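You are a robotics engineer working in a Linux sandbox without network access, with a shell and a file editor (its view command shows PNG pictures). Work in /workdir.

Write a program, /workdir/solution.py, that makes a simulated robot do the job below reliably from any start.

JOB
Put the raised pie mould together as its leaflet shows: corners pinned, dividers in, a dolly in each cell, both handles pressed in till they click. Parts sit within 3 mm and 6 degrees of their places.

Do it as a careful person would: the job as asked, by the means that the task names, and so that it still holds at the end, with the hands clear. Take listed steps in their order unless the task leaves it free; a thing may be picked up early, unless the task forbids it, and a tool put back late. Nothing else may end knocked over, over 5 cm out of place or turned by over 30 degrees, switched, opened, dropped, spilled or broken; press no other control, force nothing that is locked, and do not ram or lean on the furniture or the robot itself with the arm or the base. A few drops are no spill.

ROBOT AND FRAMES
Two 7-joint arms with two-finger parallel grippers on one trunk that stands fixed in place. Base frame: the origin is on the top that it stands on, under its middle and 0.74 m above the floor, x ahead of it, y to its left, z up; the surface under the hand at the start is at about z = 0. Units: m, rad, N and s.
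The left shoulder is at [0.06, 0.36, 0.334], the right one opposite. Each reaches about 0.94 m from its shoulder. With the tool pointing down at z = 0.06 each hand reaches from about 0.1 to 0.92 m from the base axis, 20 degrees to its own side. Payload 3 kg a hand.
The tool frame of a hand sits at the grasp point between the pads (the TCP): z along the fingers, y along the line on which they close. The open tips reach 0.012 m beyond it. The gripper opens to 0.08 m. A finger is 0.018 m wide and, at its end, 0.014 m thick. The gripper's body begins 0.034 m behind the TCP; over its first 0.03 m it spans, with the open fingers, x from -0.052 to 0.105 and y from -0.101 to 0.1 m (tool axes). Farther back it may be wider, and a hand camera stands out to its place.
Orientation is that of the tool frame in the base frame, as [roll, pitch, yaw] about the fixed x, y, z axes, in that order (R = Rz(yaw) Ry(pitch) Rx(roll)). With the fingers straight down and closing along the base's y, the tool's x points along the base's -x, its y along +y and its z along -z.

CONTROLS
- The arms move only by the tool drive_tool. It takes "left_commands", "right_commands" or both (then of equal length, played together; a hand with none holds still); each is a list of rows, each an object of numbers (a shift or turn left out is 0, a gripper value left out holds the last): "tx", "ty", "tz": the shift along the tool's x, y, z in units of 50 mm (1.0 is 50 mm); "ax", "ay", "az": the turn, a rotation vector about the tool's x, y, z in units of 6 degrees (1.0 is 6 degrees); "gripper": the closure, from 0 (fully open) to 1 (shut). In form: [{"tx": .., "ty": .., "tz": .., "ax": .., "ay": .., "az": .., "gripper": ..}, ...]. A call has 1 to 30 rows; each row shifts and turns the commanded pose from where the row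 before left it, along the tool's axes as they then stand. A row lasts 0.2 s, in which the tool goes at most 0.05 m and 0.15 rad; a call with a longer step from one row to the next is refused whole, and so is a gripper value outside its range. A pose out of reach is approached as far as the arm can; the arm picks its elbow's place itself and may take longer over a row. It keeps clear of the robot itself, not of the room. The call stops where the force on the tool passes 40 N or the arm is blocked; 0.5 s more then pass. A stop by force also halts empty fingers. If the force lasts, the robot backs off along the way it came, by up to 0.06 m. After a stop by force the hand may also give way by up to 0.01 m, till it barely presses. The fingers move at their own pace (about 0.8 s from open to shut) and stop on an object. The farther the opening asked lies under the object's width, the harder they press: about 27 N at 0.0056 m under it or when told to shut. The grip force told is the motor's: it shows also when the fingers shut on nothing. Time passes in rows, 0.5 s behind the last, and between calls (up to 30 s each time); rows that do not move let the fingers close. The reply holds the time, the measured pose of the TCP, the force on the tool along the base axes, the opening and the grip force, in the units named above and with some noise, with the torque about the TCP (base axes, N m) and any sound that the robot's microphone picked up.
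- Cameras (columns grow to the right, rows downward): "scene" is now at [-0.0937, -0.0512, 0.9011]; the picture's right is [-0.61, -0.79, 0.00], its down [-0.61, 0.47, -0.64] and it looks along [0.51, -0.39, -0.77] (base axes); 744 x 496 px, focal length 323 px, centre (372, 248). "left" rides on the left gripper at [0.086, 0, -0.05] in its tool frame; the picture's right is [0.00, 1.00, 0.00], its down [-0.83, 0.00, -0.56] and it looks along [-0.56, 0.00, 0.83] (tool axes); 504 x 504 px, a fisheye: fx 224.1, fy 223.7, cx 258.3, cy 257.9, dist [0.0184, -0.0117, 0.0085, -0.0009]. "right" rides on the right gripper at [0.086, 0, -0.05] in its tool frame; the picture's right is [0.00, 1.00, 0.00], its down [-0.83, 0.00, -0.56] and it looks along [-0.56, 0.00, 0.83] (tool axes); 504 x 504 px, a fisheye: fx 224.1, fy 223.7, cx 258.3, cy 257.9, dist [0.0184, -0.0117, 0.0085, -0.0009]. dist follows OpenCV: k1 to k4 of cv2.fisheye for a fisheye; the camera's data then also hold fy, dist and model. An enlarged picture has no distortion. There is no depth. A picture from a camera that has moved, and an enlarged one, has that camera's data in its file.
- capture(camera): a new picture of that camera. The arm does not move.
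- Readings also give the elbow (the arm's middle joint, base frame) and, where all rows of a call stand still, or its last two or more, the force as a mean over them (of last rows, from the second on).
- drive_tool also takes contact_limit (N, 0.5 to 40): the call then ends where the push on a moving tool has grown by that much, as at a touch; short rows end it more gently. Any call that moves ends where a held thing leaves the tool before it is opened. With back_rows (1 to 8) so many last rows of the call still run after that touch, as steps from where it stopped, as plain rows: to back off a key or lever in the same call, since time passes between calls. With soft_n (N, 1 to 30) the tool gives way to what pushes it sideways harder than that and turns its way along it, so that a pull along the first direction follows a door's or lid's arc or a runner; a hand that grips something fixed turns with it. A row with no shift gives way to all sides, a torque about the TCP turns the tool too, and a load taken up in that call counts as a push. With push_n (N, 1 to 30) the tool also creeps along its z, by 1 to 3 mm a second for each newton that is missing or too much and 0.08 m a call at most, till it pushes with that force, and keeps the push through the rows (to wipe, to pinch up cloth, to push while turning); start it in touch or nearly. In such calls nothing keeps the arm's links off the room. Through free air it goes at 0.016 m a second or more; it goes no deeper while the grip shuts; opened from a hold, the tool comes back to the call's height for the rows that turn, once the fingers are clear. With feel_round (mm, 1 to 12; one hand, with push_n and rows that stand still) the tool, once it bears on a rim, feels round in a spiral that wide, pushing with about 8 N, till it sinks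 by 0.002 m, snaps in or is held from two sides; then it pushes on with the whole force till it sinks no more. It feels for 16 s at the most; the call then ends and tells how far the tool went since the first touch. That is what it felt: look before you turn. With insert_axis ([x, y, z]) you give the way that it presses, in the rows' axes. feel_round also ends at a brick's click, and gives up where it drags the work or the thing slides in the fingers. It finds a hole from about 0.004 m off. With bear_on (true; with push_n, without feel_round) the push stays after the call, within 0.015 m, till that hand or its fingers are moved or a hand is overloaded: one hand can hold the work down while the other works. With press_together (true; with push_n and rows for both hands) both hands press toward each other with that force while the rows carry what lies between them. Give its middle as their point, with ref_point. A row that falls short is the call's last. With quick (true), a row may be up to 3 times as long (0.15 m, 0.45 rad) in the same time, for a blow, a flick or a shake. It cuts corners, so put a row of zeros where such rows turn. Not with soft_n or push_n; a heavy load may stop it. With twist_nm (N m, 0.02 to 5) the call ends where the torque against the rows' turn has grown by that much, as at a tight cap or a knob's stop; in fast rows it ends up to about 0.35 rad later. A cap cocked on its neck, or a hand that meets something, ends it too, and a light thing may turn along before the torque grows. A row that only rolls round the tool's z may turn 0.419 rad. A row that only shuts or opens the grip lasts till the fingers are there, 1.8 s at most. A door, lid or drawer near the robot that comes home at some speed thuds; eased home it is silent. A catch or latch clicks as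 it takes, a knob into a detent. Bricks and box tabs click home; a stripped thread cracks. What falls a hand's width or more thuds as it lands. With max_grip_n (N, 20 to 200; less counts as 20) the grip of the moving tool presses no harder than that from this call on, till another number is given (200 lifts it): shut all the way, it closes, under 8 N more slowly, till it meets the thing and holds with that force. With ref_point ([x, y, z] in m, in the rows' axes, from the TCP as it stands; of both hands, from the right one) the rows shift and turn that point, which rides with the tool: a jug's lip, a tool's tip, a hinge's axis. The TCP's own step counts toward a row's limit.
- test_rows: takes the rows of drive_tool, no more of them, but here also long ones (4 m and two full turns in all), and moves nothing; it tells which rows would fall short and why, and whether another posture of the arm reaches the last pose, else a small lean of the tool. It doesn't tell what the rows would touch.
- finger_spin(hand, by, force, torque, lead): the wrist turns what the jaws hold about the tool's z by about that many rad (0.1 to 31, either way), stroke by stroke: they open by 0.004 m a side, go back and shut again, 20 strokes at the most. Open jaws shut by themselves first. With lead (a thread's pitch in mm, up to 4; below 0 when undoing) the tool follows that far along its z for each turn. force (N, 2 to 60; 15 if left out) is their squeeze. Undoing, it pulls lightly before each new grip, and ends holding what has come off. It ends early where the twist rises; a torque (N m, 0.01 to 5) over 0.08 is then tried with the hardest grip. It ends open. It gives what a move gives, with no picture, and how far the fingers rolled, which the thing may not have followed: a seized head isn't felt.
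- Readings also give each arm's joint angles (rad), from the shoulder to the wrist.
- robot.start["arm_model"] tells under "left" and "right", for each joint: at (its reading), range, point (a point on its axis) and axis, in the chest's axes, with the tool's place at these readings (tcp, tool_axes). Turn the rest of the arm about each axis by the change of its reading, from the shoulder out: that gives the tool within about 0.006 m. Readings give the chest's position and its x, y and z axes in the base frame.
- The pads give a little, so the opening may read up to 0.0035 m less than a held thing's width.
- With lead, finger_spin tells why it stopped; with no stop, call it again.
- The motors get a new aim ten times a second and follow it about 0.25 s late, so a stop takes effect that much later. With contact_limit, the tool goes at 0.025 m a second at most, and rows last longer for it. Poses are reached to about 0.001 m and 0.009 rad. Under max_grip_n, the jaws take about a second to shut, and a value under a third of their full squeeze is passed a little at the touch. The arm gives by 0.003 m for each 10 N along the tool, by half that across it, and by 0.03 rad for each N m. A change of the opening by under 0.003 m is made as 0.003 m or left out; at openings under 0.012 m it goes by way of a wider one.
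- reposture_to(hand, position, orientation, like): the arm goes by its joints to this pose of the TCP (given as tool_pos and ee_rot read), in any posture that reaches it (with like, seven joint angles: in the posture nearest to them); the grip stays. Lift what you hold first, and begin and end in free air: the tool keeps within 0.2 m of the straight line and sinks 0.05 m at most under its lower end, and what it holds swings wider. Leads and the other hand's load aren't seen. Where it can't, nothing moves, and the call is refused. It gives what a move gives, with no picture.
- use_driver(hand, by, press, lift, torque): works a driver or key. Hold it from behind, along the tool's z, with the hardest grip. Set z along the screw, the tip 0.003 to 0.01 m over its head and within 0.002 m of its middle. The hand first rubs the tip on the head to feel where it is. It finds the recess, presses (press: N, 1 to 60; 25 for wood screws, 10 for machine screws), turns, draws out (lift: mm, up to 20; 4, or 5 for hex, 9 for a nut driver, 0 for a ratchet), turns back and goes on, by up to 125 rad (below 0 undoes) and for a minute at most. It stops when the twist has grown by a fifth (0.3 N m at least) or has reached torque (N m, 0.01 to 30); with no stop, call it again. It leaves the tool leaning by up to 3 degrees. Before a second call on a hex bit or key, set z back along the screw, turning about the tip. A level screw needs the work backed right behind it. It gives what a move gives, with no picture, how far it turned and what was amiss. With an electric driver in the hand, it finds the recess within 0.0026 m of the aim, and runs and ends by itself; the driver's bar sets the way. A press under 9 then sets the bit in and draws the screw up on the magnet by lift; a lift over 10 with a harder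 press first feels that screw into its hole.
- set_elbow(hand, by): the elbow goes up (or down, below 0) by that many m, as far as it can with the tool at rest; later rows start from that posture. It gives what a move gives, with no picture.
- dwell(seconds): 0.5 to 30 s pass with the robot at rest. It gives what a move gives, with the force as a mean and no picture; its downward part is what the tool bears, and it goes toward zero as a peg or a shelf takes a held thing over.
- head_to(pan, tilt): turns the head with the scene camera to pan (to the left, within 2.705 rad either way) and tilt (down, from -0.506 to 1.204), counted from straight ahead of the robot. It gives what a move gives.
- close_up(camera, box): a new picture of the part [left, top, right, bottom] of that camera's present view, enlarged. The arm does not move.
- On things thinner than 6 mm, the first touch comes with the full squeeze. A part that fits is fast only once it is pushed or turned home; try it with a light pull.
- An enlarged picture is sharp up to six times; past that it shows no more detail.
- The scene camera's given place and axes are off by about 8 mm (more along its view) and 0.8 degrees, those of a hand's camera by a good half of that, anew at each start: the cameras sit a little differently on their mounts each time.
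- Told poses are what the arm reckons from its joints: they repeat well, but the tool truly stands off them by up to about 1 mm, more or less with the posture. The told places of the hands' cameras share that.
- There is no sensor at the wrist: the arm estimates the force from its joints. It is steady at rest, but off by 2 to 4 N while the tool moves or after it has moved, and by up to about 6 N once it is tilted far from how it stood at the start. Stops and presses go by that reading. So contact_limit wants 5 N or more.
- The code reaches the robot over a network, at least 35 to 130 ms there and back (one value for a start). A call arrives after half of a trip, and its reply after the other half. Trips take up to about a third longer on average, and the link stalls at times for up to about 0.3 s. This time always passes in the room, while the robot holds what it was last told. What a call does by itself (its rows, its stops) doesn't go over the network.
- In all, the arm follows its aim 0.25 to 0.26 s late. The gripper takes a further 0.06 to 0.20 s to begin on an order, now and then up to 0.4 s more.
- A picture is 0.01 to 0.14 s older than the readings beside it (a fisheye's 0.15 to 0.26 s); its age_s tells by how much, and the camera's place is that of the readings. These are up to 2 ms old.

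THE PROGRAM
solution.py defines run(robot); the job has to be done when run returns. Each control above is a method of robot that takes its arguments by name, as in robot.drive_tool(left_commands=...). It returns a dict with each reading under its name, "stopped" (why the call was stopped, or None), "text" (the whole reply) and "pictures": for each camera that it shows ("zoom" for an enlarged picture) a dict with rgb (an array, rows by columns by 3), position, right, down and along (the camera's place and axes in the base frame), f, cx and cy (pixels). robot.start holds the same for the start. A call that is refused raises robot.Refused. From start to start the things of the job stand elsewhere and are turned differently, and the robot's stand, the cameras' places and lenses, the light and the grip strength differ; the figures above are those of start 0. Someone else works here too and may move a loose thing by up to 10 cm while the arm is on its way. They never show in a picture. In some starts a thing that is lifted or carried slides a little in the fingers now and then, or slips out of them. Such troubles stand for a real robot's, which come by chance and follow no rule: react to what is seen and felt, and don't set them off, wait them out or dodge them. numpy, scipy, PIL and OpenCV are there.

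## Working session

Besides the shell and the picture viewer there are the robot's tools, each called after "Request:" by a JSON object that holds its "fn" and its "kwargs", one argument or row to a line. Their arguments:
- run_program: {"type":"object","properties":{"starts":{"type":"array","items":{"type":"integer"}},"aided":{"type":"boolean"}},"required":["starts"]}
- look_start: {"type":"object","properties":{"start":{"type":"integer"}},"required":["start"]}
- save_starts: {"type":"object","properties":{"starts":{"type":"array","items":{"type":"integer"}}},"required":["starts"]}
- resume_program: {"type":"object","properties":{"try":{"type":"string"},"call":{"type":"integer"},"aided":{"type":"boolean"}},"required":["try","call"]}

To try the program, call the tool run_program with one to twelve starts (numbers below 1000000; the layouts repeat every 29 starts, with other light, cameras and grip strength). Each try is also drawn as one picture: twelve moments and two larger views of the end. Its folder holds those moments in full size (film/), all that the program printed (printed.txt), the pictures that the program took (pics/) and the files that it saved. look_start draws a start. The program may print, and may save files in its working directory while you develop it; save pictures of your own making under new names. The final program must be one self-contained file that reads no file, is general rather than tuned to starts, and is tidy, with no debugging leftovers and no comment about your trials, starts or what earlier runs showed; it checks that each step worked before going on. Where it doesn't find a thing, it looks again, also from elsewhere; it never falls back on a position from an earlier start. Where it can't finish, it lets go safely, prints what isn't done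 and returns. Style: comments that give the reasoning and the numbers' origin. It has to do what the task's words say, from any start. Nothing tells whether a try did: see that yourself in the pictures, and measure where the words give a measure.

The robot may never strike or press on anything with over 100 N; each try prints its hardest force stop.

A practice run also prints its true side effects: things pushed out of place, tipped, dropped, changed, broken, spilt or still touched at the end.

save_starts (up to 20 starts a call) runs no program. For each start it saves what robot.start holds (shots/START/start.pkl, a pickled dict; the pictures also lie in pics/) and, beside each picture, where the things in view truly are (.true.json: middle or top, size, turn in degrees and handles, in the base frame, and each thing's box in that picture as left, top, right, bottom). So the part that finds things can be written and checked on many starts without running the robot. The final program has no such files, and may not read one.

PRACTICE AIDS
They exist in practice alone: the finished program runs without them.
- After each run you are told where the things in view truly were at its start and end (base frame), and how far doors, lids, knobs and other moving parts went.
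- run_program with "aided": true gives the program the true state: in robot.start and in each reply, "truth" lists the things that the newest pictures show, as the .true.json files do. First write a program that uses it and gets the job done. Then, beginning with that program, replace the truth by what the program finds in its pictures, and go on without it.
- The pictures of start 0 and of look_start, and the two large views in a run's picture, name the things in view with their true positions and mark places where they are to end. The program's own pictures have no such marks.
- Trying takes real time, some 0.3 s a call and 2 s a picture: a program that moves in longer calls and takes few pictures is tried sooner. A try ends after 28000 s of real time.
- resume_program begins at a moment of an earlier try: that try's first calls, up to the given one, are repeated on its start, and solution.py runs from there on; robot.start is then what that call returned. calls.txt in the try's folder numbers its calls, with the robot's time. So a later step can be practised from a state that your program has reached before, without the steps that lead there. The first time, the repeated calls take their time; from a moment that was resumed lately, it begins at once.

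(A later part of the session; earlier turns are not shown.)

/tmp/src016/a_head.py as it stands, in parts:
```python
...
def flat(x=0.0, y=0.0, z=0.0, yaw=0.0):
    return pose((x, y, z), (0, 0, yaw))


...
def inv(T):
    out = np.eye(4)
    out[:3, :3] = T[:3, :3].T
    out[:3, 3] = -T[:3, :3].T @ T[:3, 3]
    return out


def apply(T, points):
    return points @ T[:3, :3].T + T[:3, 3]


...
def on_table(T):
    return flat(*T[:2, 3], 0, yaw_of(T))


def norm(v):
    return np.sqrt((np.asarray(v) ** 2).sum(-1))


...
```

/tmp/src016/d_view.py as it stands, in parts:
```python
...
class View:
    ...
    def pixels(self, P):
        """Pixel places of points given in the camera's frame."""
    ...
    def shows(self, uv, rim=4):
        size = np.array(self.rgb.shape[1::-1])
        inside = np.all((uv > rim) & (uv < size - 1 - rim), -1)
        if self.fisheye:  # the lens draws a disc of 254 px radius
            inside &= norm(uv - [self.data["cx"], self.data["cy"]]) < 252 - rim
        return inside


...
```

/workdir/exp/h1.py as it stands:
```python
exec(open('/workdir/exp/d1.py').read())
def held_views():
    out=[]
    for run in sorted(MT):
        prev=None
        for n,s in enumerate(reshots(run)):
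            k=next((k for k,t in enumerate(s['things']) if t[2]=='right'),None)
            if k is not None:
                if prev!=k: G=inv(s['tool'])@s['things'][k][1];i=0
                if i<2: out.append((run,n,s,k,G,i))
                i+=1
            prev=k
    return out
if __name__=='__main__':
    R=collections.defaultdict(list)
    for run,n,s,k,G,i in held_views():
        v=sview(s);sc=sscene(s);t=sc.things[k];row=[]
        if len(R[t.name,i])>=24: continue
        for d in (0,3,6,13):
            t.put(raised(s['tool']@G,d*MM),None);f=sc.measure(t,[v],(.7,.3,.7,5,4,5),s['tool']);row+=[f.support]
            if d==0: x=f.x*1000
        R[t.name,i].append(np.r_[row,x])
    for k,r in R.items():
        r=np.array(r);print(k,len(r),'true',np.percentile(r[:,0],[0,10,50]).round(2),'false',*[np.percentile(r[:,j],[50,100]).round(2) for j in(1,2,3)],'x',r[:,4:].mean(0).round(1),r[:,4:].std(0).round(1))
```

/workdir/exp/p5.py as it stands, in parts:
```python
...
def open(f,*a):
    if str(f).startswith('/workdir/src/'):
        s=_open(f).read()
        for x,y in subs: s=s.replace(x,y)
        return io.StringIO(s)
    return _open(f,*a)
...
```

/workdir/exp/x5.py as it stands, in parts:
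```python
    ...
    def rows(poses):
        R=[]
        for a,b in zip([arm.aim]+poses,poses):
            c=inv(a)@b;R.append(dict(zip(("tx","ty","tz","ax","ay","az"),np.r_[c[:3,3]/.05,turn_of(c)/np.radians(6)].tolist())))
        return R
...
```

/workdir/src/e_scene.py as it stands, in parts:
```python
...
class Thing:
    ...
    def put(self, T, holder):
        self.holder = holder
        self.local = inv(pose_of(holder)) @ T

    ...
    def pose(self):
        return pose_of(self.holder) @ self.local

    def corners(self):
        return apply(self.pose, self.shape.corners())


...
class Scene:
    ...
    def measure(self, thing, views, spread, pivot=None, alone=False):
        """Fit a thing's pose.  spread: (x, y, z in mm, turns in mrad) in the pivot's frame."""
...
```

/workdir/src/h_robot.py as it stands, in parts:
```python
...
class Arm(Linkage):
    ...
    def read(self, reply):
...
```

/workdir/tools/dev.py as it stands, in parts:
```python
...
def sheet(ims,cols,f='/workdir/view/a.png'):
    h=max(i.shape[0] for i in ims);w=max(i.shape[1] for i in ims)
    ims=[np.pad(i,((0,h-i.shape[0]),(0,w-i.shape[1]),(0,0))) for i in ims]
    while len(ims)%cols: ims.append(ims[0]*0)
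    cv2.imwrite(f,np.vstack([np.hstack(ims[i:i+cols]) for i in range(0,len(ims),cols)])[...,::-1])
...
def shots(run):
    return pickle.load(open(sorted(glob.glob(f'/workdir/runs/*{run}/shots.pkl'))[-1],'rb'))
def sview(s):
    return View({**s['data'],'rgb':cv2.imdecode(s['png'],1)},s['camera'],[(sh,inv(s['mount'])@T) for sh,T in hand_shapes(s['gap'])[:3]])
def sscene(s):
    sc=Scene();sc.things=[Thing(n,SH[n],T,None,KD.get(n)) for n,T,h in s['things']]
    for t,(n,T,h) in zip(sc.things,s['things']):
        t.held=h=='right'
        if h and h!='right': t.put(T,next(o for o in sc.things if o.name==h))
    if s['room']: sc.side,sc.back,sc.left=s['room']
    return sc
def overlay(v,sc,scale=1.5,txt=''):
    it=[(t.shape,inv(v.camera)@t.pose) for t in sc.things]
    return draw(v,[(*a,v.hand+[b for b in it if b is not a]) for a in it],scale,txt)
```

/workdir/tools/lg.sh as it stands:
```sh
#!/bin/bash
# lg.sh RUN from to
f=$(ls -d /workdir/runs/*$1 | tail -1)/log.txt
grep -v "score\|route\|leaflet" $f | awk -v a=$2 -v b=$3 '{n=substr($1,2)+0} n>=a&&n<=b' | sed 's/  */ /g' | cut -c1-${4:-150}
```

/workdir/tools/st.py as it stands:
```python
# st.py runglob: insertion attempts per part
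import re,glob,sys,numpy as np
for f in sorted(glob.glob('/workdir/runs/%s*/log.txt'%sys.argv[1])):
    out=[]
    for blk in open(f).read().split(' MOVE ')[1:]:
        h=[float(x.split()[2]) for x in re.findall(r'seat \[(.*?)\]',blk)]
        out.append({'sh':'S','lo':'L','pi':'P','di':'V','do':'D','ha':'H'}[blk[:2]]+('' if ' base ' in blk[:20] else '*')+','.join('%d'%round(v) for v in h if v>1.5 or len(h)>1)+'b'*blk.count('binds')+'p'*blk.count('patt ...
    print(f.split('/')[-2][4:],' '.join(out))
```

View /workdir/view/a.png

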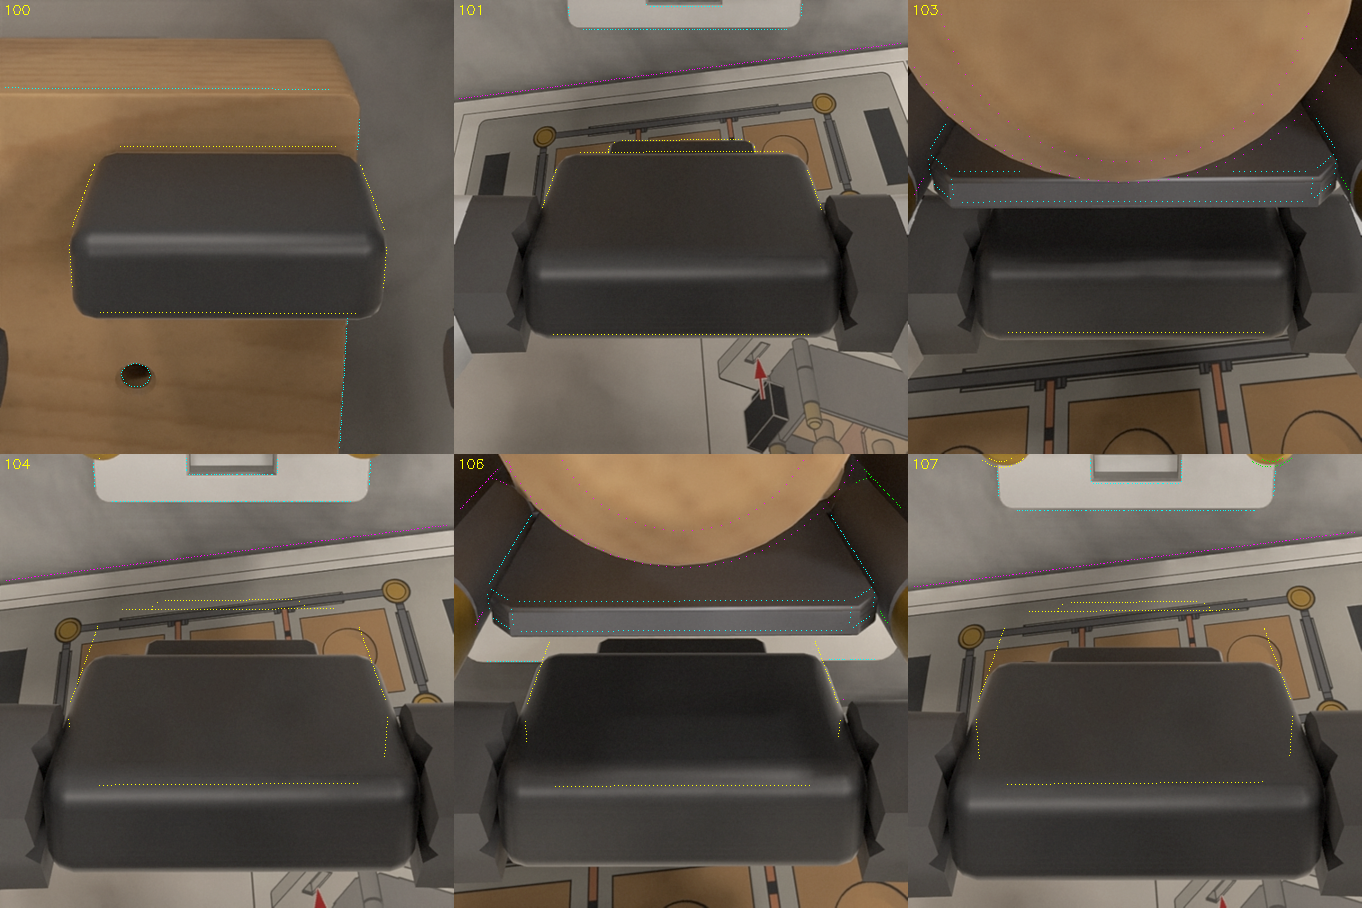

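```bash
cd /workdir && python3 tools/st.py 016 | cut -c1-150; python3 tools/st.py 017 | cut -c1-150; tools/lg.sh 018_start100 28 49 | grep -v "held" ; tools/lg.sh 018_start100 28 34 | grep held
```

```text
start37 
start40 S S L L9,10,10,10,9,10! L10,1 P P P P V V D D D Hb H*6,6,-1 H
start42 S S L8,0 L9,0 P P P P V V11p!!! D D D H! H! H! H9,-1p!
start43 S S L9,1 L9,9,28,10! L10,12,10,1b P P P P V V9p! V! V! V! V
start46 S S L L10,7,9,10,10,11! L6,12,8,10,10,7! L2b P P P P V V D D D H7,0p!!!!
start48 S S! S! S* S! S! S! S! S
start49 S S L L P P P P V61,0 V D D D H7,8,6,7,8,8! H6,0 H*5,0 Hp!!!!
start50 S6,0 S L9,7,8,1 L P P P P V V D D D H!!!!
start53 S S L L8,9,7,7,9,9! L8,9,7,10,10,10! L9,1 P P P P V V D D D H H*9,0 H6,6,6,-1
start55 S S L8,8,10,7,9,10! Lb L10,1 P P P P V V10p!!!!
start67 S S! S! S! S8,8! S
start81 S S L L7,9,10,10,10,10! L10,9,1 P P P P V3 V D D D* D H H* H
start28 
[28] fit base [-1.3 0.8 -0.1 0.5 5. -3.3] sup 0.66 n 1196
[28] MOVE long wall base [0. 0.032] cost 3.0 lean 0.45 [ 0.2 -0.4 0.6 2.8 -0.2 1. -0.8] [ 0.2 -0.4 -0.5 2.8 2.7 -0.3 0.3] t 182.1
[29] fit rack [-0.5 0.5 -0.5 -2.5 -1.7 -1.9] sup 0.76 n 1277
[30] fit long wall [ 0. -0.1 0.4 7. 0.1 1.3] sup 0.68 n 440
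[30] miss [-0.7 -0. -0.2] lag [0.2 0. ] [ 5. -0. -2.] [-0.2 -1.3 0.1]
[30] gap 0.0041 [-1. -1.2 -0.1]
[30] refused it found no way there; nothing [ 0.246 -0.358 0.532 2.784 -0.209 0.963 -0.761] [ 0.203 -0.405 -0.533 2.803 2.661 -0.278 0.262]
[30] refused it found no way there; nothing [ 0.208 -0.38 0.014 2.791 1.215 0.353 -0.241] [ 0.203 -0.405 -0.533 2.803 2.661 -0.278 0.262]
[32] fit base [ 1.9 0.5 -0.5 4.7 -4.5 2.6] sup 0.68 n 794
[33] fit base alone [-0.2 0.2 0. -0.1 0.2 -0.8] sup 0.77 n 475
[33] miss [ 0.1 -0.1 0.1] lag [-0.5 0.1] [ 0. -1. 2.] [-0.5 -1.8 -1.5]
[33] miss [ 0.4 -0.3 0.6] lag [-0.2 -0.1] [-2. -1. 2.] [-0.4 1. -2.2]
[33] seat [-0.189 0.685 8.799] [-0.6 -0.3 -0.6]
[35] fit base [ 0.3 0. -0.5 5. -3.5 0.1] sup 0.70 n 805
[36] fit base alone [-0.1 0.1 -0.2 -0.1 0.5 0.1] sup 0.66 n 531
[36] miss [-0.2 0.7 0.4] lag [0.1 0.3] [1. 0. 1.] [-1.3 -1.6 -1.1]
[36] miss [-0.2 -0.1 0.4] lag [-0.2 0.9] [1. 0. 1.] [-1.2 -0.2 -1.5]
[36] miss [-0.4 0.3 -0.6] lag [-0.3 0.5] [1. 0. 1.] [-1.1 0.6 -1.8]
[36] seat [0.314 0.118 8.539] [-0.5 -0.2 -0.5]
[38] fit base [-0. -0.1 -0.5 4.8 -4.2 0.2] sup 0.68 n 806
[39] fit base alone [-0.1 0.1 -0. -0.1 0.2 -0.7] sup 0.77 n 472
[39] miss [-0.3 0.4 -0.6] lag [0.1 0.3] [0. 0. 2.] [-1.7 -0.1 -2.3]
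[39] miss [ 0.6 -0. -0.2] lag [-0.2 0.5] [-1. -3. 4.] [-1.6 -0.1 -0.9]
[39] seat [0.352 0.321 8.151] [-1.8 -0.3 -1.2]
[41] fit base [-0. -0.3 -0.4 4.3 -4.2 0.5] sup 0.67 n 803
[42] fit base alone [-0.1 0.2 0.1 -0.2 -0.2 0.1] sup 0.82 n 471
[42] miss [-0.3 -0.4 -0. ] lag [-0.1 0. ] [ 2. -2. 4.] [-0.7 -1.2 -0.7]
[42] miss [ 0.2 0.4 -0.4] lag [-0.3 -0.4] [ 2. -2. 4.] [-0.9 -0.5 0. ]
[42] seat [-1.18 -0.178 8.411] [-1.1 -0.1 -0.6]
[44] fit base [ 0. 0. -0.3 4.7 -4.3 0.3] sup 0.69 n 808
[45] fit base alone [-0.1 0.1 -0.1 -0. 0.6 -0.5] sup 0.70 n 508
[45] miss [-0.2 -0. 0.1] lag [ 0. -0.2] [ 2. -2. 3.] [-1.2 -0.4 -0.7]
[45] miss [0.6 0.1 0. ] lag [-0.2 -0.1] [ 2. -2. 3.] [-1.1 0.6 -0.9]
[45] seat [-0.559 0.886 8.38 ] [-0.5 -1. 0.4]
[47] fit base [ 0.1 -0.2 -0.3 4.1 -4.8 -0.1] sup 0.68 n 813
[48] fit base alone [ 0. 0.1 -0.1 -0.2 0.3 -0.6] sup 0.70 n 535
[48] miss [-0. -0.3 -0.5] lag [-0.6 0.5] [-1. 1. -1.] [-2.8 -0.8 -1.5]
[48] miss [-0.3 0.3 -0.1] lag [-0.4 -0. ] [-3. 1. -1.] [ 0. -1.3 -0.9]
[48] seat [-0.445 -1.33 -0.261] [-0.9 0.7 1.3]
[49] fit long wall [-0.3 -0.5 -0. 6.6 -0.1 0.8] sup 0.62 n 411
[49] MOVE pin base [ 0.09 -0.032] cost 1.2 lean 0.20 [ 0.8 0.9 -1.8 2.5 0.9 1.3 -0.2] [ 1.1 1.1 -1.8 2.5 1.2 1.5 0.3] t 297.2
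[31] fit long wall held [-0.4 -0.2 0.5 2.3 -1.9 -1.5] sup 0.52 n 309
[31] fit long wall held [-0.5 -0.2 3.4 7. -6.9 -1.4] sup 0.53 n 308
[31] fit long wall held [ -0.4 -0.2 7.8 8.2 -10.2 -1.5] sup 0.54 n 313
[31] fit long wall held [-0.8 -0.1 4.2 0.9 -2.2 -1. ] sup 0.34 n 271
[31] fit long wall held [ 0.2 0. 5.1 0.4 -1.7 0.8] sup 0.27 n 259
[31] fit long wall held [ -0.6 -0.1 0. 9.9 -15.1 -1.4] sup 0.53 n 312
[33] fit long wall held [-0.1 0.1 -0. 1.3 0.4 -1.1] sup 0.55 n 311
[33] fit long wall held [-0.1 0.1 2.8 3.7 -1.5 -1.4] sup 0.55 n 310
[33] fit long wall held [ 0.2 0.2 7. 4.6 -4.1 -1.6] sup 0.53 n 309
[33] fit long wall held [-0.6 0. 3.1 3.8 -1.1 1. ] sup 0.27 n 269
[33] fit long wall held [-0.7 -0.2 0.1 3.3 3.5 -1.8] sup 0.25 n 243
[33] fit long wall held [-0. 0.2 -0. 5. 1. -1.6] sup 0.56 n 309
[34] fit long wall held [-0.6 -0. 0.3 2. -1. -1.7] sup 0.50 n 312
[34] fit long wall held [-0.7 -0. 3.4 6. -3.1 -1.3] sup 0.54 n 310
[34] fit long wall held [-0.5 -0. 7.7 6.2 -7. -1.9] sup 0.53 n 310
[34] fit long wall held [-0.8 0.1 3.7 -0.2 -1. -1.6] sup 0.33 n 269
[34] fit long wall held [-0.4 0.3 2.8 0. 0. -0.2] sup 0.31 n 255
[34] fit long wall held [-0.7 0. 0.3 8.3 -6.9 -1.7] sup 0.54 n 314
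```

```bash
cd /workdir && cat tools/sv.py tools/dev.py | head -90; python3 tools/sv.py 018_start100 2 1.5 32 47
```

```text
# sv.py run cols scale idx... (negative scale: no overlay)
exec(open('/workdir/tools/dev.py').read())
S=shots(sys.argv[1]);sc=float(sys.argv[3]);idx=[]
for a in sys.argv[4:]:
    if ':' in a: x,y=a.split(':'); idx+=list(range(int(x),min(int(y),len(S))))
    else: idx.append(int(a))
sheet([overlay(sview(S[i]),sscene(S[i]) if sc>0 else Scene(),abs(sc),str(i)) for i in idx],int(sys.argv[2]))
import pickle,sys,time
import glob
note=print
for f in sorted(glob.glob('/workdir/src/*.py')): exec(compile(open(f).read(),f,'exec'))
np.set_printoptions(precision=3,suppress=True,linewidth=200)
def told(p):
    T=np.eye(4);R=np.stack([p['right'],p['down'],p['along']],1);u,_,v=np.linalg.svd(R);T[:3,:3]=u@v;T[:3,3]=p['position'];return T
def tool(r,h):
    T=np.eye(4);T[:3,:3]=Rotation.from_euler('xyz',r[h+'_ee_rot']).as_matrix();T[:3,3]=r[h+'_tool_pos'];return T
def six(x): return pose(x[:3],x[3:6])
def draw(view,items,sc=2,txt=''):
    im=cv2.resize((255*(view.rgb/255.)**.75).astype(np.uint8),None,fx=sc,fy=sc,interpolation=cv2.INTER_CUBIC)
    for k,(shape,T,scr) in enumerate(items):
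        for u in seen_edges(view,shape,T,scr)[1]:
            x,y=np.rint((u+.5)*sc-.5).astype(int); im[y,x]=[(0,255,0),(255,0,255),(0,255,255),(255,255,0)][k%4]
    cv2.putText(im,txt,(3,14),0,.45,(255,255,0))
    return im
def sheet(ims,cols,f='/workdir/view/a.png'):
    h=max(i.shape[0] for i in ims);w=max(i.shape[1] for i in ims)
    ims=[np.pad(i,((0,h-i.shape[0]),(0,w-i.shape[1]),(0,0))) for i in ims]
    while len(ims)%cols: ims.append(ims[0]*0)
    cv2.imwrite(f,np.vstack([np.hstack(ims[i:i+cols]) for i in range(0,len(ims),cols)])[...,::-1])
def dimfit(make,dims,sig,sights,spread,x0=None,its=(4,3,2,1.5,1,1)):
    "sights: (view, place(x), screens); joint fit of dims (dict, mm) and x"
    keys=list(sig);x=np.zeros(len(spread)) if x0 is None else x0.copy();d0=dict(dims);dims=dict(dims)
    for gate in its:
        sh=make(**dims);alt=[make(**{**dims,k:dims[k]+1e-4}) for k in keys];A=[];r=[];w=[]
        for view,place,scr in sights:
            T=place(x);eye=inv(T)[:3,3];con=lambda s:s.points+s.radius[:,None]*unit(np.cross(s.along,s.points-eye))
            P,uv,run=seen_edges(view,sh,T,scr)
            if not len(P): continue
            from scipy.spatial import cKDTree
            idx=cKDTree(con(sh)).query(P)[1];n=run[:,::-1]*[-1,1]
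            J=[((view.pixels(apply(place(x+d),P))-uv)*n).sum(1)/1e-6 for d in 1e-6*np.eye(len(x))]+[((view.pixels(apply(T,con(s)[idx]))-uv)*n).sum(1)/1e-4 if len(s.points)==len(sh.points) else 0*idx for s in alt]
            c=edge_strength(view,uv,run,np.full(len(P),10.),81);l,m,rr=c[:,:-2],c[:,1:-1],c[:,2:]
            wh=(np.arange(1,80)-40+np.clip((rr-l)/np.maximum(2*(2*m-l-rr),1e-9),-1,1))/4
            near=((m>l)&(m>=rr))*m*m/(m*m+.035**2)*np.exp(-.5*(wh/gate)**2);k=near.argmax(1);i=np.arange(len(P))
            A.append(np.stack(J,1));r.append(wh[i,k]);w.append(near[i,k])
        A,r,w=map(np.concatenate,(A,r,w));pr=np.r_[spread,[sig[k] for k in keys]]**-2.
        H=(A.T*w)@A+np.diag(pr);s=np.linalg.solve(H,(A.T*w)@r-pr*np.r_[x,[dims[k]-d0[k] for k in keys]])
        x+=s[:len(x)]
        for k,v in zip(keys,s[len(x):]): dims[k]+=v
    print('support %.2f rms %.2f'%(w.mean(),np.sqrt((w*r*r).sum()/w.sum())),' '.join('%s=%.2f(%.2f)'%(k,dims[k],e) for k,e in zip(keys,np.sqrt(np.diag(np.linalg.inv(H)))[len(x):])))
    return dims,x
sys.path.insert(0,'/workdir/tools')
from plot import truth
def tpose(t): return flat(*t['centre'][:2],t['foot_top_z'][0],np.radians(t['yaw']))
def calview(p,run):
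    M,Mn=pickle.load(open('/workdir/exp/mount.pkl','rb'))[run,p['hand']];return View(p,told(p)@inv(Mn)@M)
keep=lambda *a:None
SH={'leaflet':LEAFLET,'base':BASE,'rack':RACK,'block':BLOCK,**{k.name:k.shape for k in ORDER}};KD={k.name:k for k in ORDER}
def shots(run):
    return pickle.load(open(sorted(glob.glob(f'/workdir/runs/*{run}/shots.pkl'))[-1],'rb'))
def sview(s):
    return View({**s['data'],'rgb':cv2.imdecode(s['png'],1)},s['camera'],[(sh,inv(s['mount'])@T) for sh,T in hand_shapes(s['gap'])[:3]])
def sscene(s):
    sc=Scene();sc.things=[Thing(n,SH[n],T,None,KD.get(n)) for n,T,h in s['things']]
    for t,(n,T,h) in zip(sc.things,s['things']):
        t.held=h=='right'
        if h and h!='right': t.put(T,next(o for o in sc.things if o.name==h))
    if s['room']: sc.side,sc.back,sc.left=s['room']
    return sc
def overlay(v,sc,scale=1.5,txt=''):
    it=[(t.shape,inv(v.camera)@t.pose) for t in sc.things]
    return draw(v,[(*a,v.hand+[b for b in it if b is not a]) for a in it],scale,txt)
```

View /workdir/view/a.png

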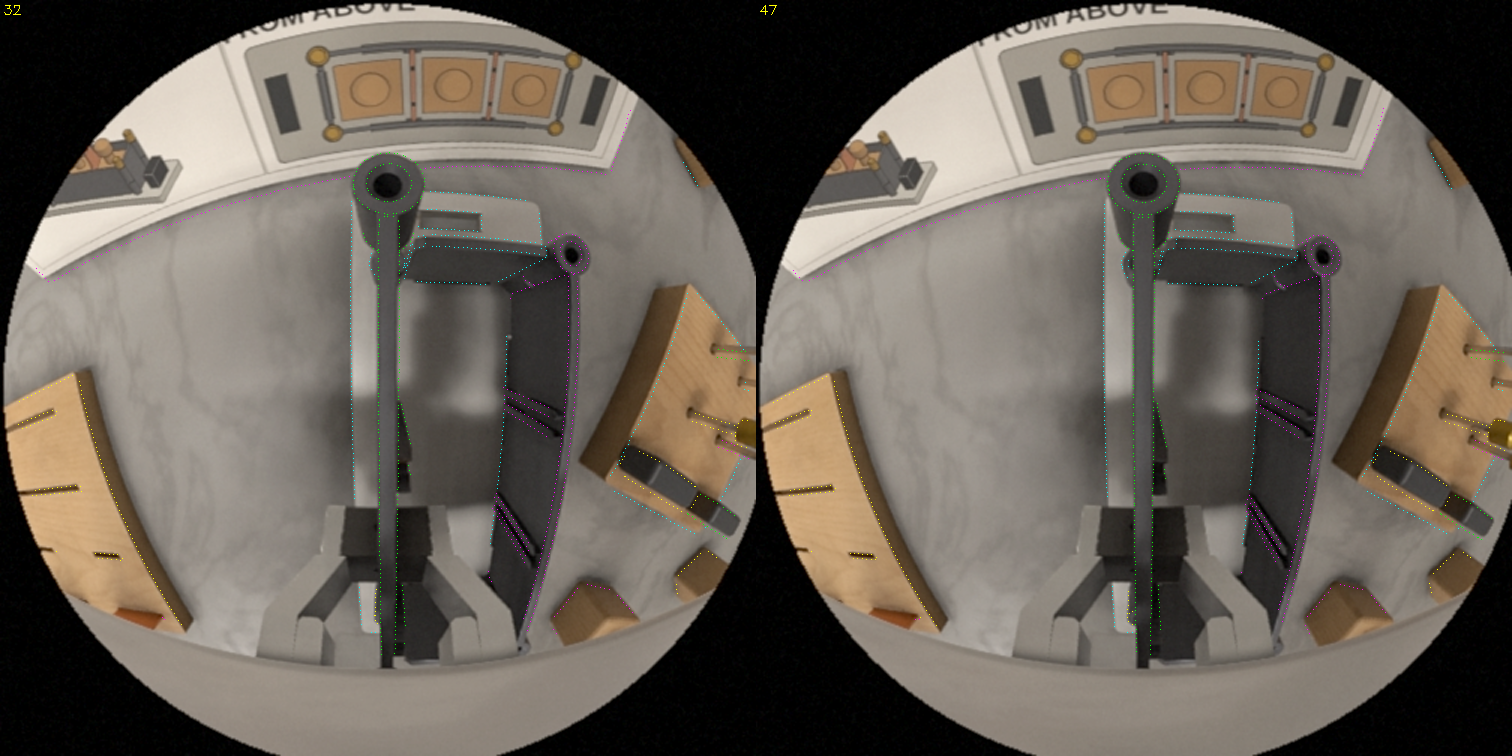

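```bash
cd /workdir && cat > exp/c5.py <<'EOF'
# residual tilt of boards seen from above, in the tool frame
exec(open('/workdir/tools/dev.py').read())
note=lambda *a:None
for st in sys.argv[1:]:
    S=shots(st);rows=[];A=[];b=[]
    for i,s in enumerate(S[:90]):
        if s['tool'][2,3]<0.13 or i<7: continue
        v=sview(s);sc=sscene(S[min(i+1,len(S)-1)]);sc0=sscene(s)
        for t,t1 in zip(sc0.things,sc.things):
            if t.name in('base','rack') :
                uv=v.pixels(apply(inv(v.camera),t.corners()))
                if v.shows(uv).sum()<6 or norm((t.pose-v.camera)[:2,3])>.15: continue
                t.put(on_table(t1.pose),None)
                f=sc0.measure(t,[v],(2,2,2,12,12,8),flat(*t.pose[:2,3],0.014),alone=True)
                if f.support<.55 or f.count<200: continue
                R=s['tool'][:3,:3]
                A+= [R[0],R[1]];b+=list(f.x[3:5]*1000);rows.append(f.x[2]*1000)
    A=np.array(A);b=np.array(b);w=np.ones(len(b))
    for _ in range(5):
        x=np.linalg.solve((A.T*w)@A+np.eye(3)*.2,(A.T*w)@b);w=1/(1+((b-A@x)/4)**2)
    print(st,len(rows),'orbit xyz',x.round(1),'res',np.median(abs(b-A@x)).round(1),'dz',np.median(rows).round(1),np.std(rows).round(1))
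EOF
export OMP_NUM_THREADS=1; (python3 exp/c5.py 018_start{100,101,104,106,107} > /tmp/a1 &  python3 exp/c5.py 018_start{108,113,87,95,96} > /tmp/a2; wait); cat /tmp/a1 /tmp/a2; for s in 100 101 104 106 107 108 113 87 95 96; do grep calibrate runs/*018_start$s/log.txt | sed 's/  */ /g' | cut -c14-62 | tr '\n' ' '; echo; done
```

```text
018_start100 25 orbit xyz [-0.9  3.8  7.6] res 1.3 dz -0.3 0.5
018_start101 20 orbit xyz [ 0.8  2.9 -0.7] res 1.9 dz 0.1 0.7
018_start104 46 orbit xyz [1.2 6.  0. ] res 1.5 dz -0.7 0.5
018_start106 21 orbit xyz [-1.1  4.7  3.7] res 1.9 dz 0.0 0.6
018_start107 7 orbit xyz [ 3.5  0.1 -0.7] res 1.5 dz -0.3 0.8
018_start108 22 orbit xyz [ 0.1 -0.2  0. ] res 1.4 dz 0.6 0.6
018_start113 31 orbit xyz [-1.4 -0.2  2.5] res 0.8 dz 0.1 0.4
018_start87 22 orbit xyz [ 0.3 -1.   2. ] res 2.1 dz 0.2 0.6
018_start95 26 orbit xyz [0.2 4.4 3.2] res 1.0 dz 1.1 0.6
018_start96 24 orbit xyz [0.5 2.7 1.5] res 1.3 dz 0.2 0.5
 [-0.4 -1.1 4.3 9.3 -1.1 1. ] 0.7410004189426839  [-0. 0.1 -0. 0.9 0. -0.2] 0.7392723276689955 
 [-2.7 4. 3.3 5. 5.7 1.6] 0.7741185463935607  [-0.1 0. -0. 0.4 0.9 -0.6] 0.7742269584845947 
 [-0.3 -4.9 1.7 3.2 -5.4 -2.9] 0.7343402678780521  [ 0. 0. 0. -0. -0.1 -0.1] 0.7367352927296672 
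 [ 2.3 0.5 0.6 12.7 -2.8 -2.6] 0.7980806787903416  [-0. 0.1 -0. 0.9 0.2 -0.3] 0.8066513639341789 
 [-1.7 3.6 -7. 1.4 -4.3 13.2] 0.7910599898052172  [ 0.1 0. -0. 0.1 -0.8 0.6] 0.7891385071088584 
 [-1.9 3.8 0.4 0.1 4.5 6.4] 0.7637030016480575  [-0. 0. -0. 0.1 0.1 0. ] 0.7649919583139323 
 [ 4.1 -0.5 -6. -0.1 -2.1 5.1] 0.7938896823097269  [ 0.1 0. 0. 0.1 -0.4 0.3] 0.7943043916781095 
 [-0.4 5. -1. -2.5 -5. 3.7] 0.8028459525257732  [ 0.1 -0. -0. -0. -0.6 0.4] 0.8085889632991808 
 [-1.6 1.9 5.3 -1. -1.2 6.5] 0.7625179719174122  [ 0.1 0. -0. 0.3 -0.8 0.7] 0.7602342811189322 
 [-2. 4.7 3.1 5.3 -8.5 5.9] 0.8193532918298957  [ 0.1 0. -0. 0.2 -0.7 0.5] 0.8173775760063777 
```

```bash
cd /workdir && for s in 100 101 104 106 107 108 113 87 95 96; do echo "== $s"; awk '/MOVE/{on=($3=="long")} on&&/MOVE/{printf "\n  M %s %s %s %s:", $6,$7,$8,$0~/2\.[5-9] +-0\.[0-9] +-?[0-9.]+ *\] t/?"flip":""} on&&/seat/{s=$0; sub(/.*seat \[/,"",s); sub(/\].*/,"",s); split(s,a," "); printf " (%.1f %.1f|%.0f)",a[1],a[2],a[3]}' runs/*018_start$s/log.txt; echo; done | grep -v '^$'
```

```text
== 100
  M [ 0. -0.032] : (-0.2 0.0|-0)
  M [0. 0.032] cost flip: (-0.2 0.7|9) (0.3 0.1|9) (0.4 0.3|8) (-1.2 -0.2|8) (-0.6 0.9|8) (-0.4 -1.3|-0)
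== 101
  M [ 0. -0.032] : (0.3 -0.3|-1)
  M [0. 0.032] cost : (-0.2 -0.0|0)
== 104
  M [0. 0.032] cost : (0.6 -0.1|9) (0.0 0.1|8) (0.4 -0.2|9) (-1.3 -0.1|9) (-0.0 1.2|8) (-0.3 -0.8|8)
  M [0. 0.032] cost : (-0.1 0.6|8) (-0.2 0.5|10) (0.1 0.1|27) (-1.2 0.0|10) (-0.2 1.4|9) (-0.7 -1.0|10)
  M [0. 0.032] cost : (-0.8 0.1|10) (-0.3 0.2|10) (0.9 0.7|10) (-1.4 -0.1|8) (0.2 1.5|10) (-1.4 -0.6|2)
  M [ 0. -0.032] : (0.8 -0.1|0)
== 106
  M [0. 0.032] cost : (-0.7 -0.4|1)
  M [ 0. -0.032] : (0.4 0.3|-1)
== 107
  M [0. 0.032] cost flip: (-0.5 0.5|9) (0.4 -0.0|8) (1.0 -0.5|7) (-0.7 -0.2|9) (0.2 1.6|9) (0.8 -1.7|9)
  M [0. 0.032] cost flip: (0.8 0.5|9) (-0.4 0.1|8) (0.7 0.1|8) (-1.1 0.2|8) (0.8 1.6|8) (0.3 -0.9|0)
  M [ 0. -0.032] flip: (0.4 -0.1|9) (0.0 0.7|0)
== 108
  M [0. 0.032] cost : (0.1 -0.6|8) (-0.4 0.1|-1)
  M [ 0. -0.032] : (0.0 -0.2|-0)
== 113
  M [ 0. -0.032] : (0.3 -0.3|8) (-0.2 -0.3|8) (0.8 0.1|7) (-0.9 -0.2|8) (0.1 1.0|8) (0.8 -1.0|8)
  M [ 0. -0.032] : (0.4 0.1|8) (-0.1 -0.0|-1)
  M [0. 0.032] cost : (0.0 -0.0|-0)
== 87
  M [ 0. -0.032] : (-0.2 0.4|-0)
  M [0. 0.032] cost : (-0.3 0.1|7) (-0.0 -0.3|8) (1.1 0.0|-1)
== 95
  M [ 0. -0.032] : (-0.6 -0.3|8) (-0.5 -0.0|-0)
  M [0. 0.032] cost : (-0.1 -0.3|7) (0.4 0.2|7) (1.6 0.2|7) (-0.6 0.2|7) (0.3 1.6|7) (0.1 -1.1|28)
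  M [0. 0.032] cost : (0.1 0.3|7) (0.9 0.7|-1)
== 96
  M [0. 0.032] cost : (0.0 0.0|-0)
  M [ 0. -0.032] : (0.6 0.4|8) (-0.1 0.3|8) (1.8 -0.1|-1)
```

```bash
cd /workdir && f=$(ls -d runs/*018_start104)/log.txt; n=$(grep -m1 "MOVE divider" $f | sed 's/\[\([0-9]*\)\].*/\1/'); tools/lg.sh 018_start104 $n $((n+8)) 130; grep SLID runs/*018_*/log.txt | sed 's/  */ /g; s/.*018_//; s/.log.txt//'; python3 tools/sv.py 018_start104 4 0.7 $((n+1)) $((n+2)) $((n+4)) $((n+7)) $((n+19)) $((n+26)) $((n+29)) $((n+48))
```

```text
[113] fit pin held [ 0. 0.3 1.8 21. -17.9 -0. ] sup 0.88 n 179
[113] fit pin held [ 0. 0.2 4.9 20.9 -17.7 -0. ] sup 0.89 n 180
[113] fit pin held [ 0.2 0.3 -4. 8.7 -23.7 -0. ] sup 0.37 n 151
[113] fit pin held [ 0.1 0.4 0.6 6.5 -23.9 -0. ] sup 0.37 n 151
[113] fit pin held [ 1.5 -0.3 0.6 -0.6 -3.3 -0. ] sup 0.31 n 153
[113] fit pin held [ 0.1 0.3 1.9 21.2 -18. 0.1] sup 0.89 n 179
[113] fit base alone [ 0.1 0.1 0.5 -0.1 -0.9 0.6] sup 0.68 n 477
[113] miss [ 0.3 -0.2 -0.2] lag [-0. 0.3] [ 1. -4. -1.] [ 1. -3. -1.9]
[113] patted 0.0015933765110657389 [ 0.6 -2. -0.5]
[113] MOVE divider base [-0.029 0. ] cost 2.0 lean 0.60 [ 0.8 -0.3 0.4 2.8 -0.1 1.3 -0.3] [-0.2 -0.2 -0.3 2.6 0.5 1.1 0.7] t 590.5
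[114] fit rack [-1. -4.7 0.1 -1.7 2.8 4.1] sup 0.73 n 1087
[115] fit divider [ 0.8 -0.2 -0.3 -7.6 0.4 0.4] sup 0.50 n 263
[115] miss [ 0.4 -0.1 -0.3] lag [0. 0.3] [ 0. 0. -3.] [-2.3 -1.8 -1. ]
[115] gap 0.0032 [-2.1 -1.9 -1.2]
[116] fit divider held [-0.5 -0.1 0.7 -0.5 0.1 -2.7] sup 0.33 n 235
[116] fit divider held [-1.4 -0. 4.1 3.9 -0.7 -3.1] sup 0.40 n 236
[116] fit divider held [ 0.1 0.1 1.2 -4.8 0.5 -5.8] sup 0.42 n 199
[116] fit divider held [ 1.9 -0.1 -1.7 -5.4 -4.3 0.7] sup 0.44 n 128
[116] fit divider held [-0.3 0.2 -3.5 -5.9 4.1 0.5] sup 0.32 n 160
[116] fit divider held [-1.5 0. 0.3 4.5 40.8 -3.4] sup 0.43 n 224
[116] SLID 2 [ 1.9 -0.1 -1.7 -5.4 -4.3 0.7]
[117] fit base [ 1.1 1.7 0.3 -0.2 1. -0.6] sup 0.71 n 1458
[118] fit divider held [ 0. 0.3 0.2 -1. 1.3 -1.5] sup 0.51 n 129
[118] fit divider held [-0.2 -0. 1.8 15.9 -1.3 1.8] sup 0.50 n 117
[118] fit divider held [-0.9 0.6 1.2 -1.2 1. -1. ] sup 0.38 n 158
[118] fit divider held [-0. 0.6 -1. -1.9 0.9 -2.5] sup 0.33 n 158
[118] fit divider held [ 0.7 0.6 -2.9 -1. 1.6 -1.4] sup 0.43 n 173
[118] fit divider held [-0. 0. 0. -0.1 -3.1 14.9] sup 0.60 n 172
[118] fit base alone [-0. 0.3 0. -0.4 -0.5 -0.2] sup 0.77 n 665
[118] miss [-0.5 0.4 -0.1] lag [ 0.2 -1. ] [-2. -1. 1.] [ 0.3 0.2 -2.3]
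[118] seat [-0.597 -0.882 44.326] [ 0.7 0. -1.7]
[119] fit divider held [-0. 0.3 -0.7 1.3 0.3 2. ] sup 0.45 n 119
[119] fit divider held [-0.3 0.5 1.7 -0.6 1.9 0.8] sup 0.55 n 164
[119] fit divider held [ 0.9 0.5 -3.5 -1.2 -4.7 0.1] sup 0.26 n 170
[119] fit divider held [ 0.3 0.5 1.1 -1.2 -6. 0. ] sup 0.32 n 167
[119] fit divider held [ 1.4 0.6 -2.4 -1.9 -5.6 0. ] sup 0.33 n 179
[119] fit divider held [ 0.1 0.3 -0.1 20.8 5.7 -11.4] sup 0.42 n 128
[119] SLID 0 [-0.3 0.5 1.7 -0.6 1.9 0.8]
[120] fit base [-0. 0.5 0.2 2.1 1.9 1. ] sup 0.73 n 1426
[121] fit divider held [-0.1 0. -0.1 0.5 0.5 -0.1] sup 0.56 n 162
[121] fit divider held [-0.2 0.1 2.8 0.4 0.9 -0.1] sup 0.55 n 159
[121] fit divider held [-0.9 0.1 1.3 0.3 2.4 0. ] sup 0.37 n 156
[121] fit divider held [ 1. 0.1 0.5 -1.1 -2.4 -1.5] sup 0.36 n 162
[121] fit divider held [ 0.3 0.1 -3.7 -0.3 -2.6 -0.8] sup 0.45 n 171
[121] fit divider held [-0.1 0.1 -0.1 0.4 1.1 -0.2] sup 0.54 n 160
[121] fit base alone [-0. 0.2 0.1 -0.2 -0.5 -0.9] sup 0.82 n 660
[121] miss [-0.2 0.2 0.3] lag [ 0.2 -0.1] [-0. -4. -0.] [-0.1 -0.4 -2.1]
[121] seat [-0.687 -0.035 42.258] [-0.5 -0.2 -1.1]
start100:[74] SLID 0 [-0.5 -0.1 2.3 -0.7 -6.4 3.3]
start100:[80] SLID 0 [ 0.2 -0.1 2.4 -10.6 -4.7 -1.2]
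start100:[104] SLID 3 [ 0.3 0.2 3.5 0.6 -6.6 1.4]
start100:[117] SLID 0 [-0.5 0.3 5.9 0.1 8.8 0.5]
start100:[124] SLID 4 [ 0.3 0.2 0.5 -34.4 -3.2 0.1]
start100:[201] SLID 4 [-0.2 0.1 -0.1 18.2 2.1 -1.2]
start100:[204] SLID 4 [ 0.3 -0.1 -0.4 23.8 -10.8 -8.7]
start101:[11] SLID 0 [ -0.7 0.1 1.8 0.8 -16.3 3. ]
start101:[88] SLID 4 [ 0.1 -1.1 1.2 40.6 -2.6 -0.4]
start101:[95] SLID 0 [ 0.4 -2.7 2.8 -3.1 5.1 1.4]
start104:[19] SLID 1 [-0. -0. -6.7 6.9 9.8 -2.5]
start104:[50] SLID 0 [-1. -0.1 5.3 -0.7 5.7 -3.6]
start104:[116] SLID 2 [ 1.9 -0.1 -1.7 -5.4 -4.3 0.7]
start104:[119] SLID 0 [-0.3 0.5 1.7 -0.6 1.9 0.8]
start104:[122] SLID 4 [-0.2 0.1 0. -1.1 30.4 -4.3]
start104:[128] SLID 0 [-1.3 0.1 -0.5 0.7 -1.1 -0.6]
start104:[131] SLID 0 [-0.6 -0. 1.7 -1.2 5.8 1.2]
start104:[138] SLID 2 [ 1.4 -0.2 -3.1 -0.4 -9.3 0.5]
start104:[141] SLID 4 [ 1.7 0.5 -0.2 -1.7 -63.9 -6.7]
start104:[143] SLID 0 [ 0.5 -0.5 -1.6 -3.1 -7.2 4.1]
start104:[149] SLID 1 [ 0.1 -0.2 1.9 3.7 0.8 -1.1]
start104:[150] SLID 4 [ 1.6 0.1 -0.5 3.4 25.1 9. ]
start104:[152] SLID 4 [ 1.1 -0.3 0.2 -0.4 39.8 -3.1]
start104:[163] SLID 4 [ -0.5 -0.3 0.8 23.8 -13.2 -4.7]
start104:[168] SLID 4 [ -0.3 0.4 1. -5.9 -15.5 -3.2]
start104:[169] SLID 0 [-0. 0.1 3.5 -4. -9.8 2.2]
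start104:[171] SLID 1 [ 0.3 -0.2 4.5 4.6 -4.2 0.3]
start104:[174] SLID 0 [-1. 0.1 5. -8.7 4.2 -2.8]
start104:[175] SLID 0 [-0.4 -0.1 0.8 -2.2 9.9 0.3]
start104:[182] SLID 0 [-0.2 0.1 2. -0.7 -1.6 1.5]
start104:[185] SLID 0 [ -0.3 0.4 2.1 -10.4 -2.8 -2.1]
start104:[188] SLID 0 [-0.7 0.4 2.6 -1. 0.7 2. ]
start104:[191] SLID 4 [ -0.5 -0.3 1. -0.4 -16. -3.9]
start104:[206] SLID 0 [ 0.2 -0.1 2.6 0.7 -11.3 0. ]
start104:[209] SLID 0 [ -0.1 -0.1 5. -0.1 -12.8 0.9]
start104:[215] SLID 0 [-0.5 0.2 2.4 -0.7 -5.6 -2.9]
start104:[219] SLID 0 [-0.8 0.1 1.6 -1.8 3.8 -2.5]
start106:[10] SLID 4 [-0.1 -0.3 -0.5 0.7 -5.4 0.8]
start106:[92] SLID 3 [ 0.3 -0.6 5.5 -2.1 3.7 1.4]
start106:[96] SLID 4 [ -0.7 1. 0.6 -35.9 -19.3 16.3]
start106:[104] SLID 3 [-0.6 0.4 0.6 2.1 9.4 2.4]
start106:[139] SLID 4 [ 0.7 0.8 -0.1 -78.4 0.4 8. ]
start106:[151] SLID 4 [ 0.8 0.3 -0.3 -58. -8.7 5.7]
start106:[158] SLID 4 [ 0.1 -0.8 0.3 -96.2 14.9 -2.7]
start106:[164] SLID 4 [ 0. -0.4 -0.4 -36.2 -11.5 -20.6]
start107:[32] SLID 4 [-0.2 0.1 0.5 2. -8.4 -1.9]
start107:[103] SLID 0 [ 0. 0.1 2.9 3.7 -3.8 -4.5]
start107:[130] SLID 4 [ 0.2 -0.2 0.4 1.5 -6.1 4.1]
start107:[169] SLID 3 [-0.3 0. 2.8 0.7 1.2 2.9]
start107:[175] SLID 4 [ 0.6 -0.2 0.6 -13.9 8.4 6.9]
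start107:[190] SLID 0 [-0. 0.3 3.8 0.7 -0.5 -2.3]
start107:[200] SLID 4 [-0.2 -0.8 -1.1 35.8 -0.6 -0.5]
start107:[205] SLID 0 [-0.1 0.1 3.5 0.5 0.6 -1.1]
start113:[79] SLID 1 [0.2 0. 7.4 3.5 4.3 0.5]
start113:[128] SLID 4 [ 0.2 0. 0.7 33.5 0.9 -9.3]
start113:[131] SLID 0 [-0. -0.5 3.4 29.6 -6.4 0.6]
start113:[164] SLID 4 [-0. -0.1 1. 2.1 44.4 7.9]
start113:[177] SLID 4 [-0.1 0.1 0.2 14.5 63.9 6. ]
start113:[201] SLID 4 [ 0.2 -0.2 1. -6.6 95.4 -21.6]
start113:[212] SLID 4 [ -0.4 0.1 1.4 25.3 117.1 0.3]
start113:[234] SLID 4 [-0.2 -0. 0.6 11. -1.9 -2.4]
start95:[65] SLID 2 [ 0.5 0.6 0.6 -8. -7.6 0. ]
start95:[88] SLID 0 [-0.7 0.1 2.8 7. -1.7 -7.8]
start95:[92] SLID 0 [ 0. 0.5 0.6 -3.4 4.5 -1.4]
start95:[103] SLID 0 [ 0.2 -0.6 3.3 -7.2 0.7 2.1]
start95:[106] SLID 4 [ 0.3 0.7 -0.4 29.9 -27.8 -4.9]
start95:[109] SLID 4 [ 0.4 -0.4 0.1 -7.2 -5.2 -3. ]
start95:[120] SLID 0 [-0.5 -0. 3.6 10.1 0.6 -6.7]
start95:[146] SLID 1 [ 0.3 -0.1 -3.7 -0.4 -7. 1.8]
start96:[35] SLID 0 [ 0.2 -0.1 2.6 0.7 -7.9 -3.2]
```

View /workdir/view/a.png

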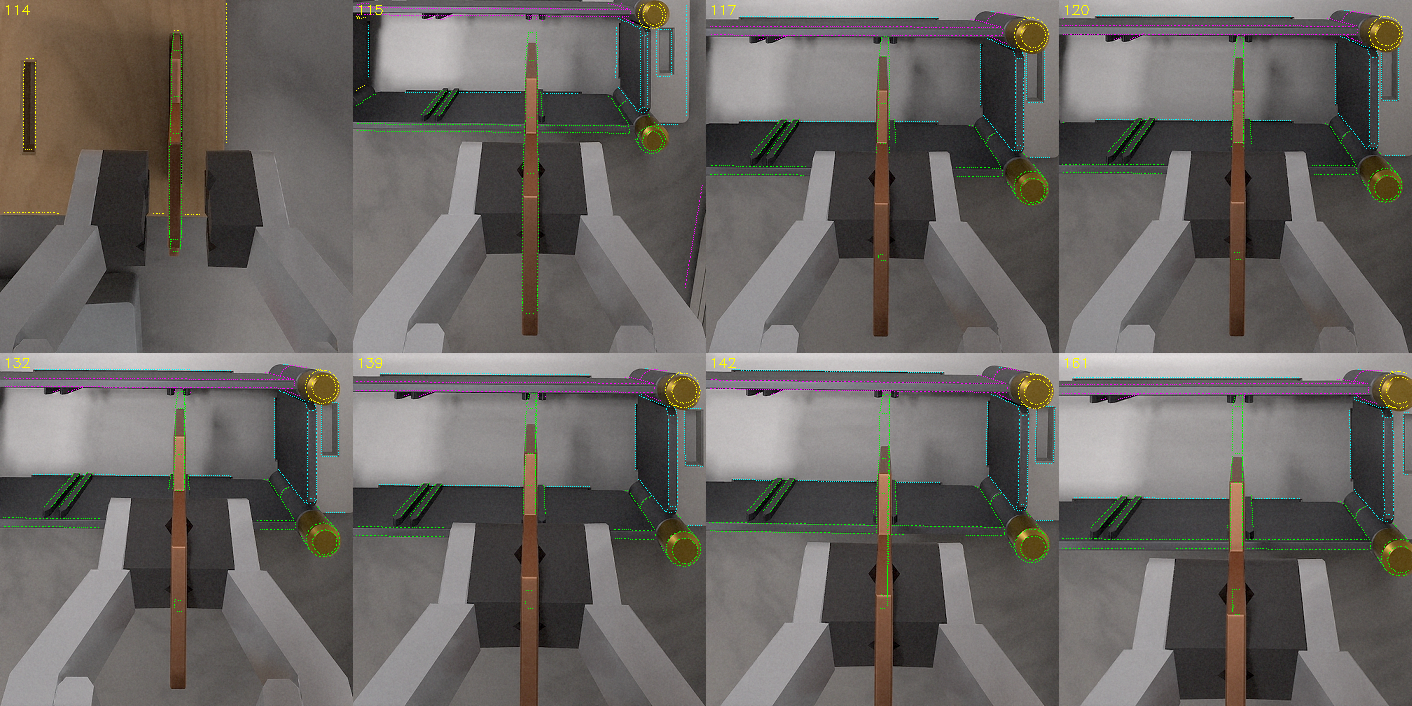

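```bash
cd /workdir && cat > exp/h3.py <<'EOF'
exec(open('/workdir/tools/dev.py').read())
ims=[]
for run,i in (('018_start104',114),('018_start104',115),('018_start100',70),('018_start100',71),('018_start95',87),('018_start95',91),('018_start101',8),('018_start101',10)):
    S=shots(run);s=S[i];v=sview(s);sc=sscene(s)
    im=overlay(v,sc,1.6,'');u=int(v.pixels(apply(inv(v.camera),s['tool'][:3,3]))[0]*1.6)
    ims.append(im[:,max(u-80,0):u+80]);print(run,i,v.rgb.shape,v.data['f'])
sheet(ims,8)
EOF
python3 exp/h3.py; cat exp/h2.py | head -50
```

```text
018_start104 114 (504, 504, 3) 602.0
018_start104 115 (504, 504, 3) 577.2
018_start100 70 (504, 504, 3) 603.2
018_start100 71 (504, 504, 3) 565.7
018_start95 87 (504, 504, 3) 495.4
018_start95 91 (504, 504, 3) 424.8
018_start101 8 (504, 504, 3) 428.3
018_start101 10 (504, 504, 3) 426.9
__name__='x'
exec(open('/workdir/exp/h1.py').read())
R=[];half=int(sys.argv[1]);cnt=collections.Counter()
for run,n,s,k,G,i in [h for h in held_views() if h[5]==1][half::2]:
    v=sview(s);sc=sscene(s);t=sc.things[k];cnt[t.name]+=1
    if cnt[t.name]>14: continue
    def fit(T,sp):
        t.put(T,None);f=sc.measure(t,[v],sp,s['tool']);return f.support,f.count,f.pose
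    T=s['tool']@G;ref=fit(T,(.7,.3,.7,5,4,5))
    c=flat(*s['tool'][:3,3]);T1=c@pose(turn=s['tool'][:3,1]*RNG.normal()*.04)@inv(c)@T
    R.append((run,n,t.name,ref,[fit(raised(T1,-d*MM),(2,.3,2.5,5,50,5)) for d in (-12,-7,-2,3,8,13,18)],[fit(raised(T1,d*MM),(.7,.3,.7,5,4,5)) for d in (5,13)]))
pickle.dump(R,open(f'/tmp/h2_{half}.pkl','wb'))
```

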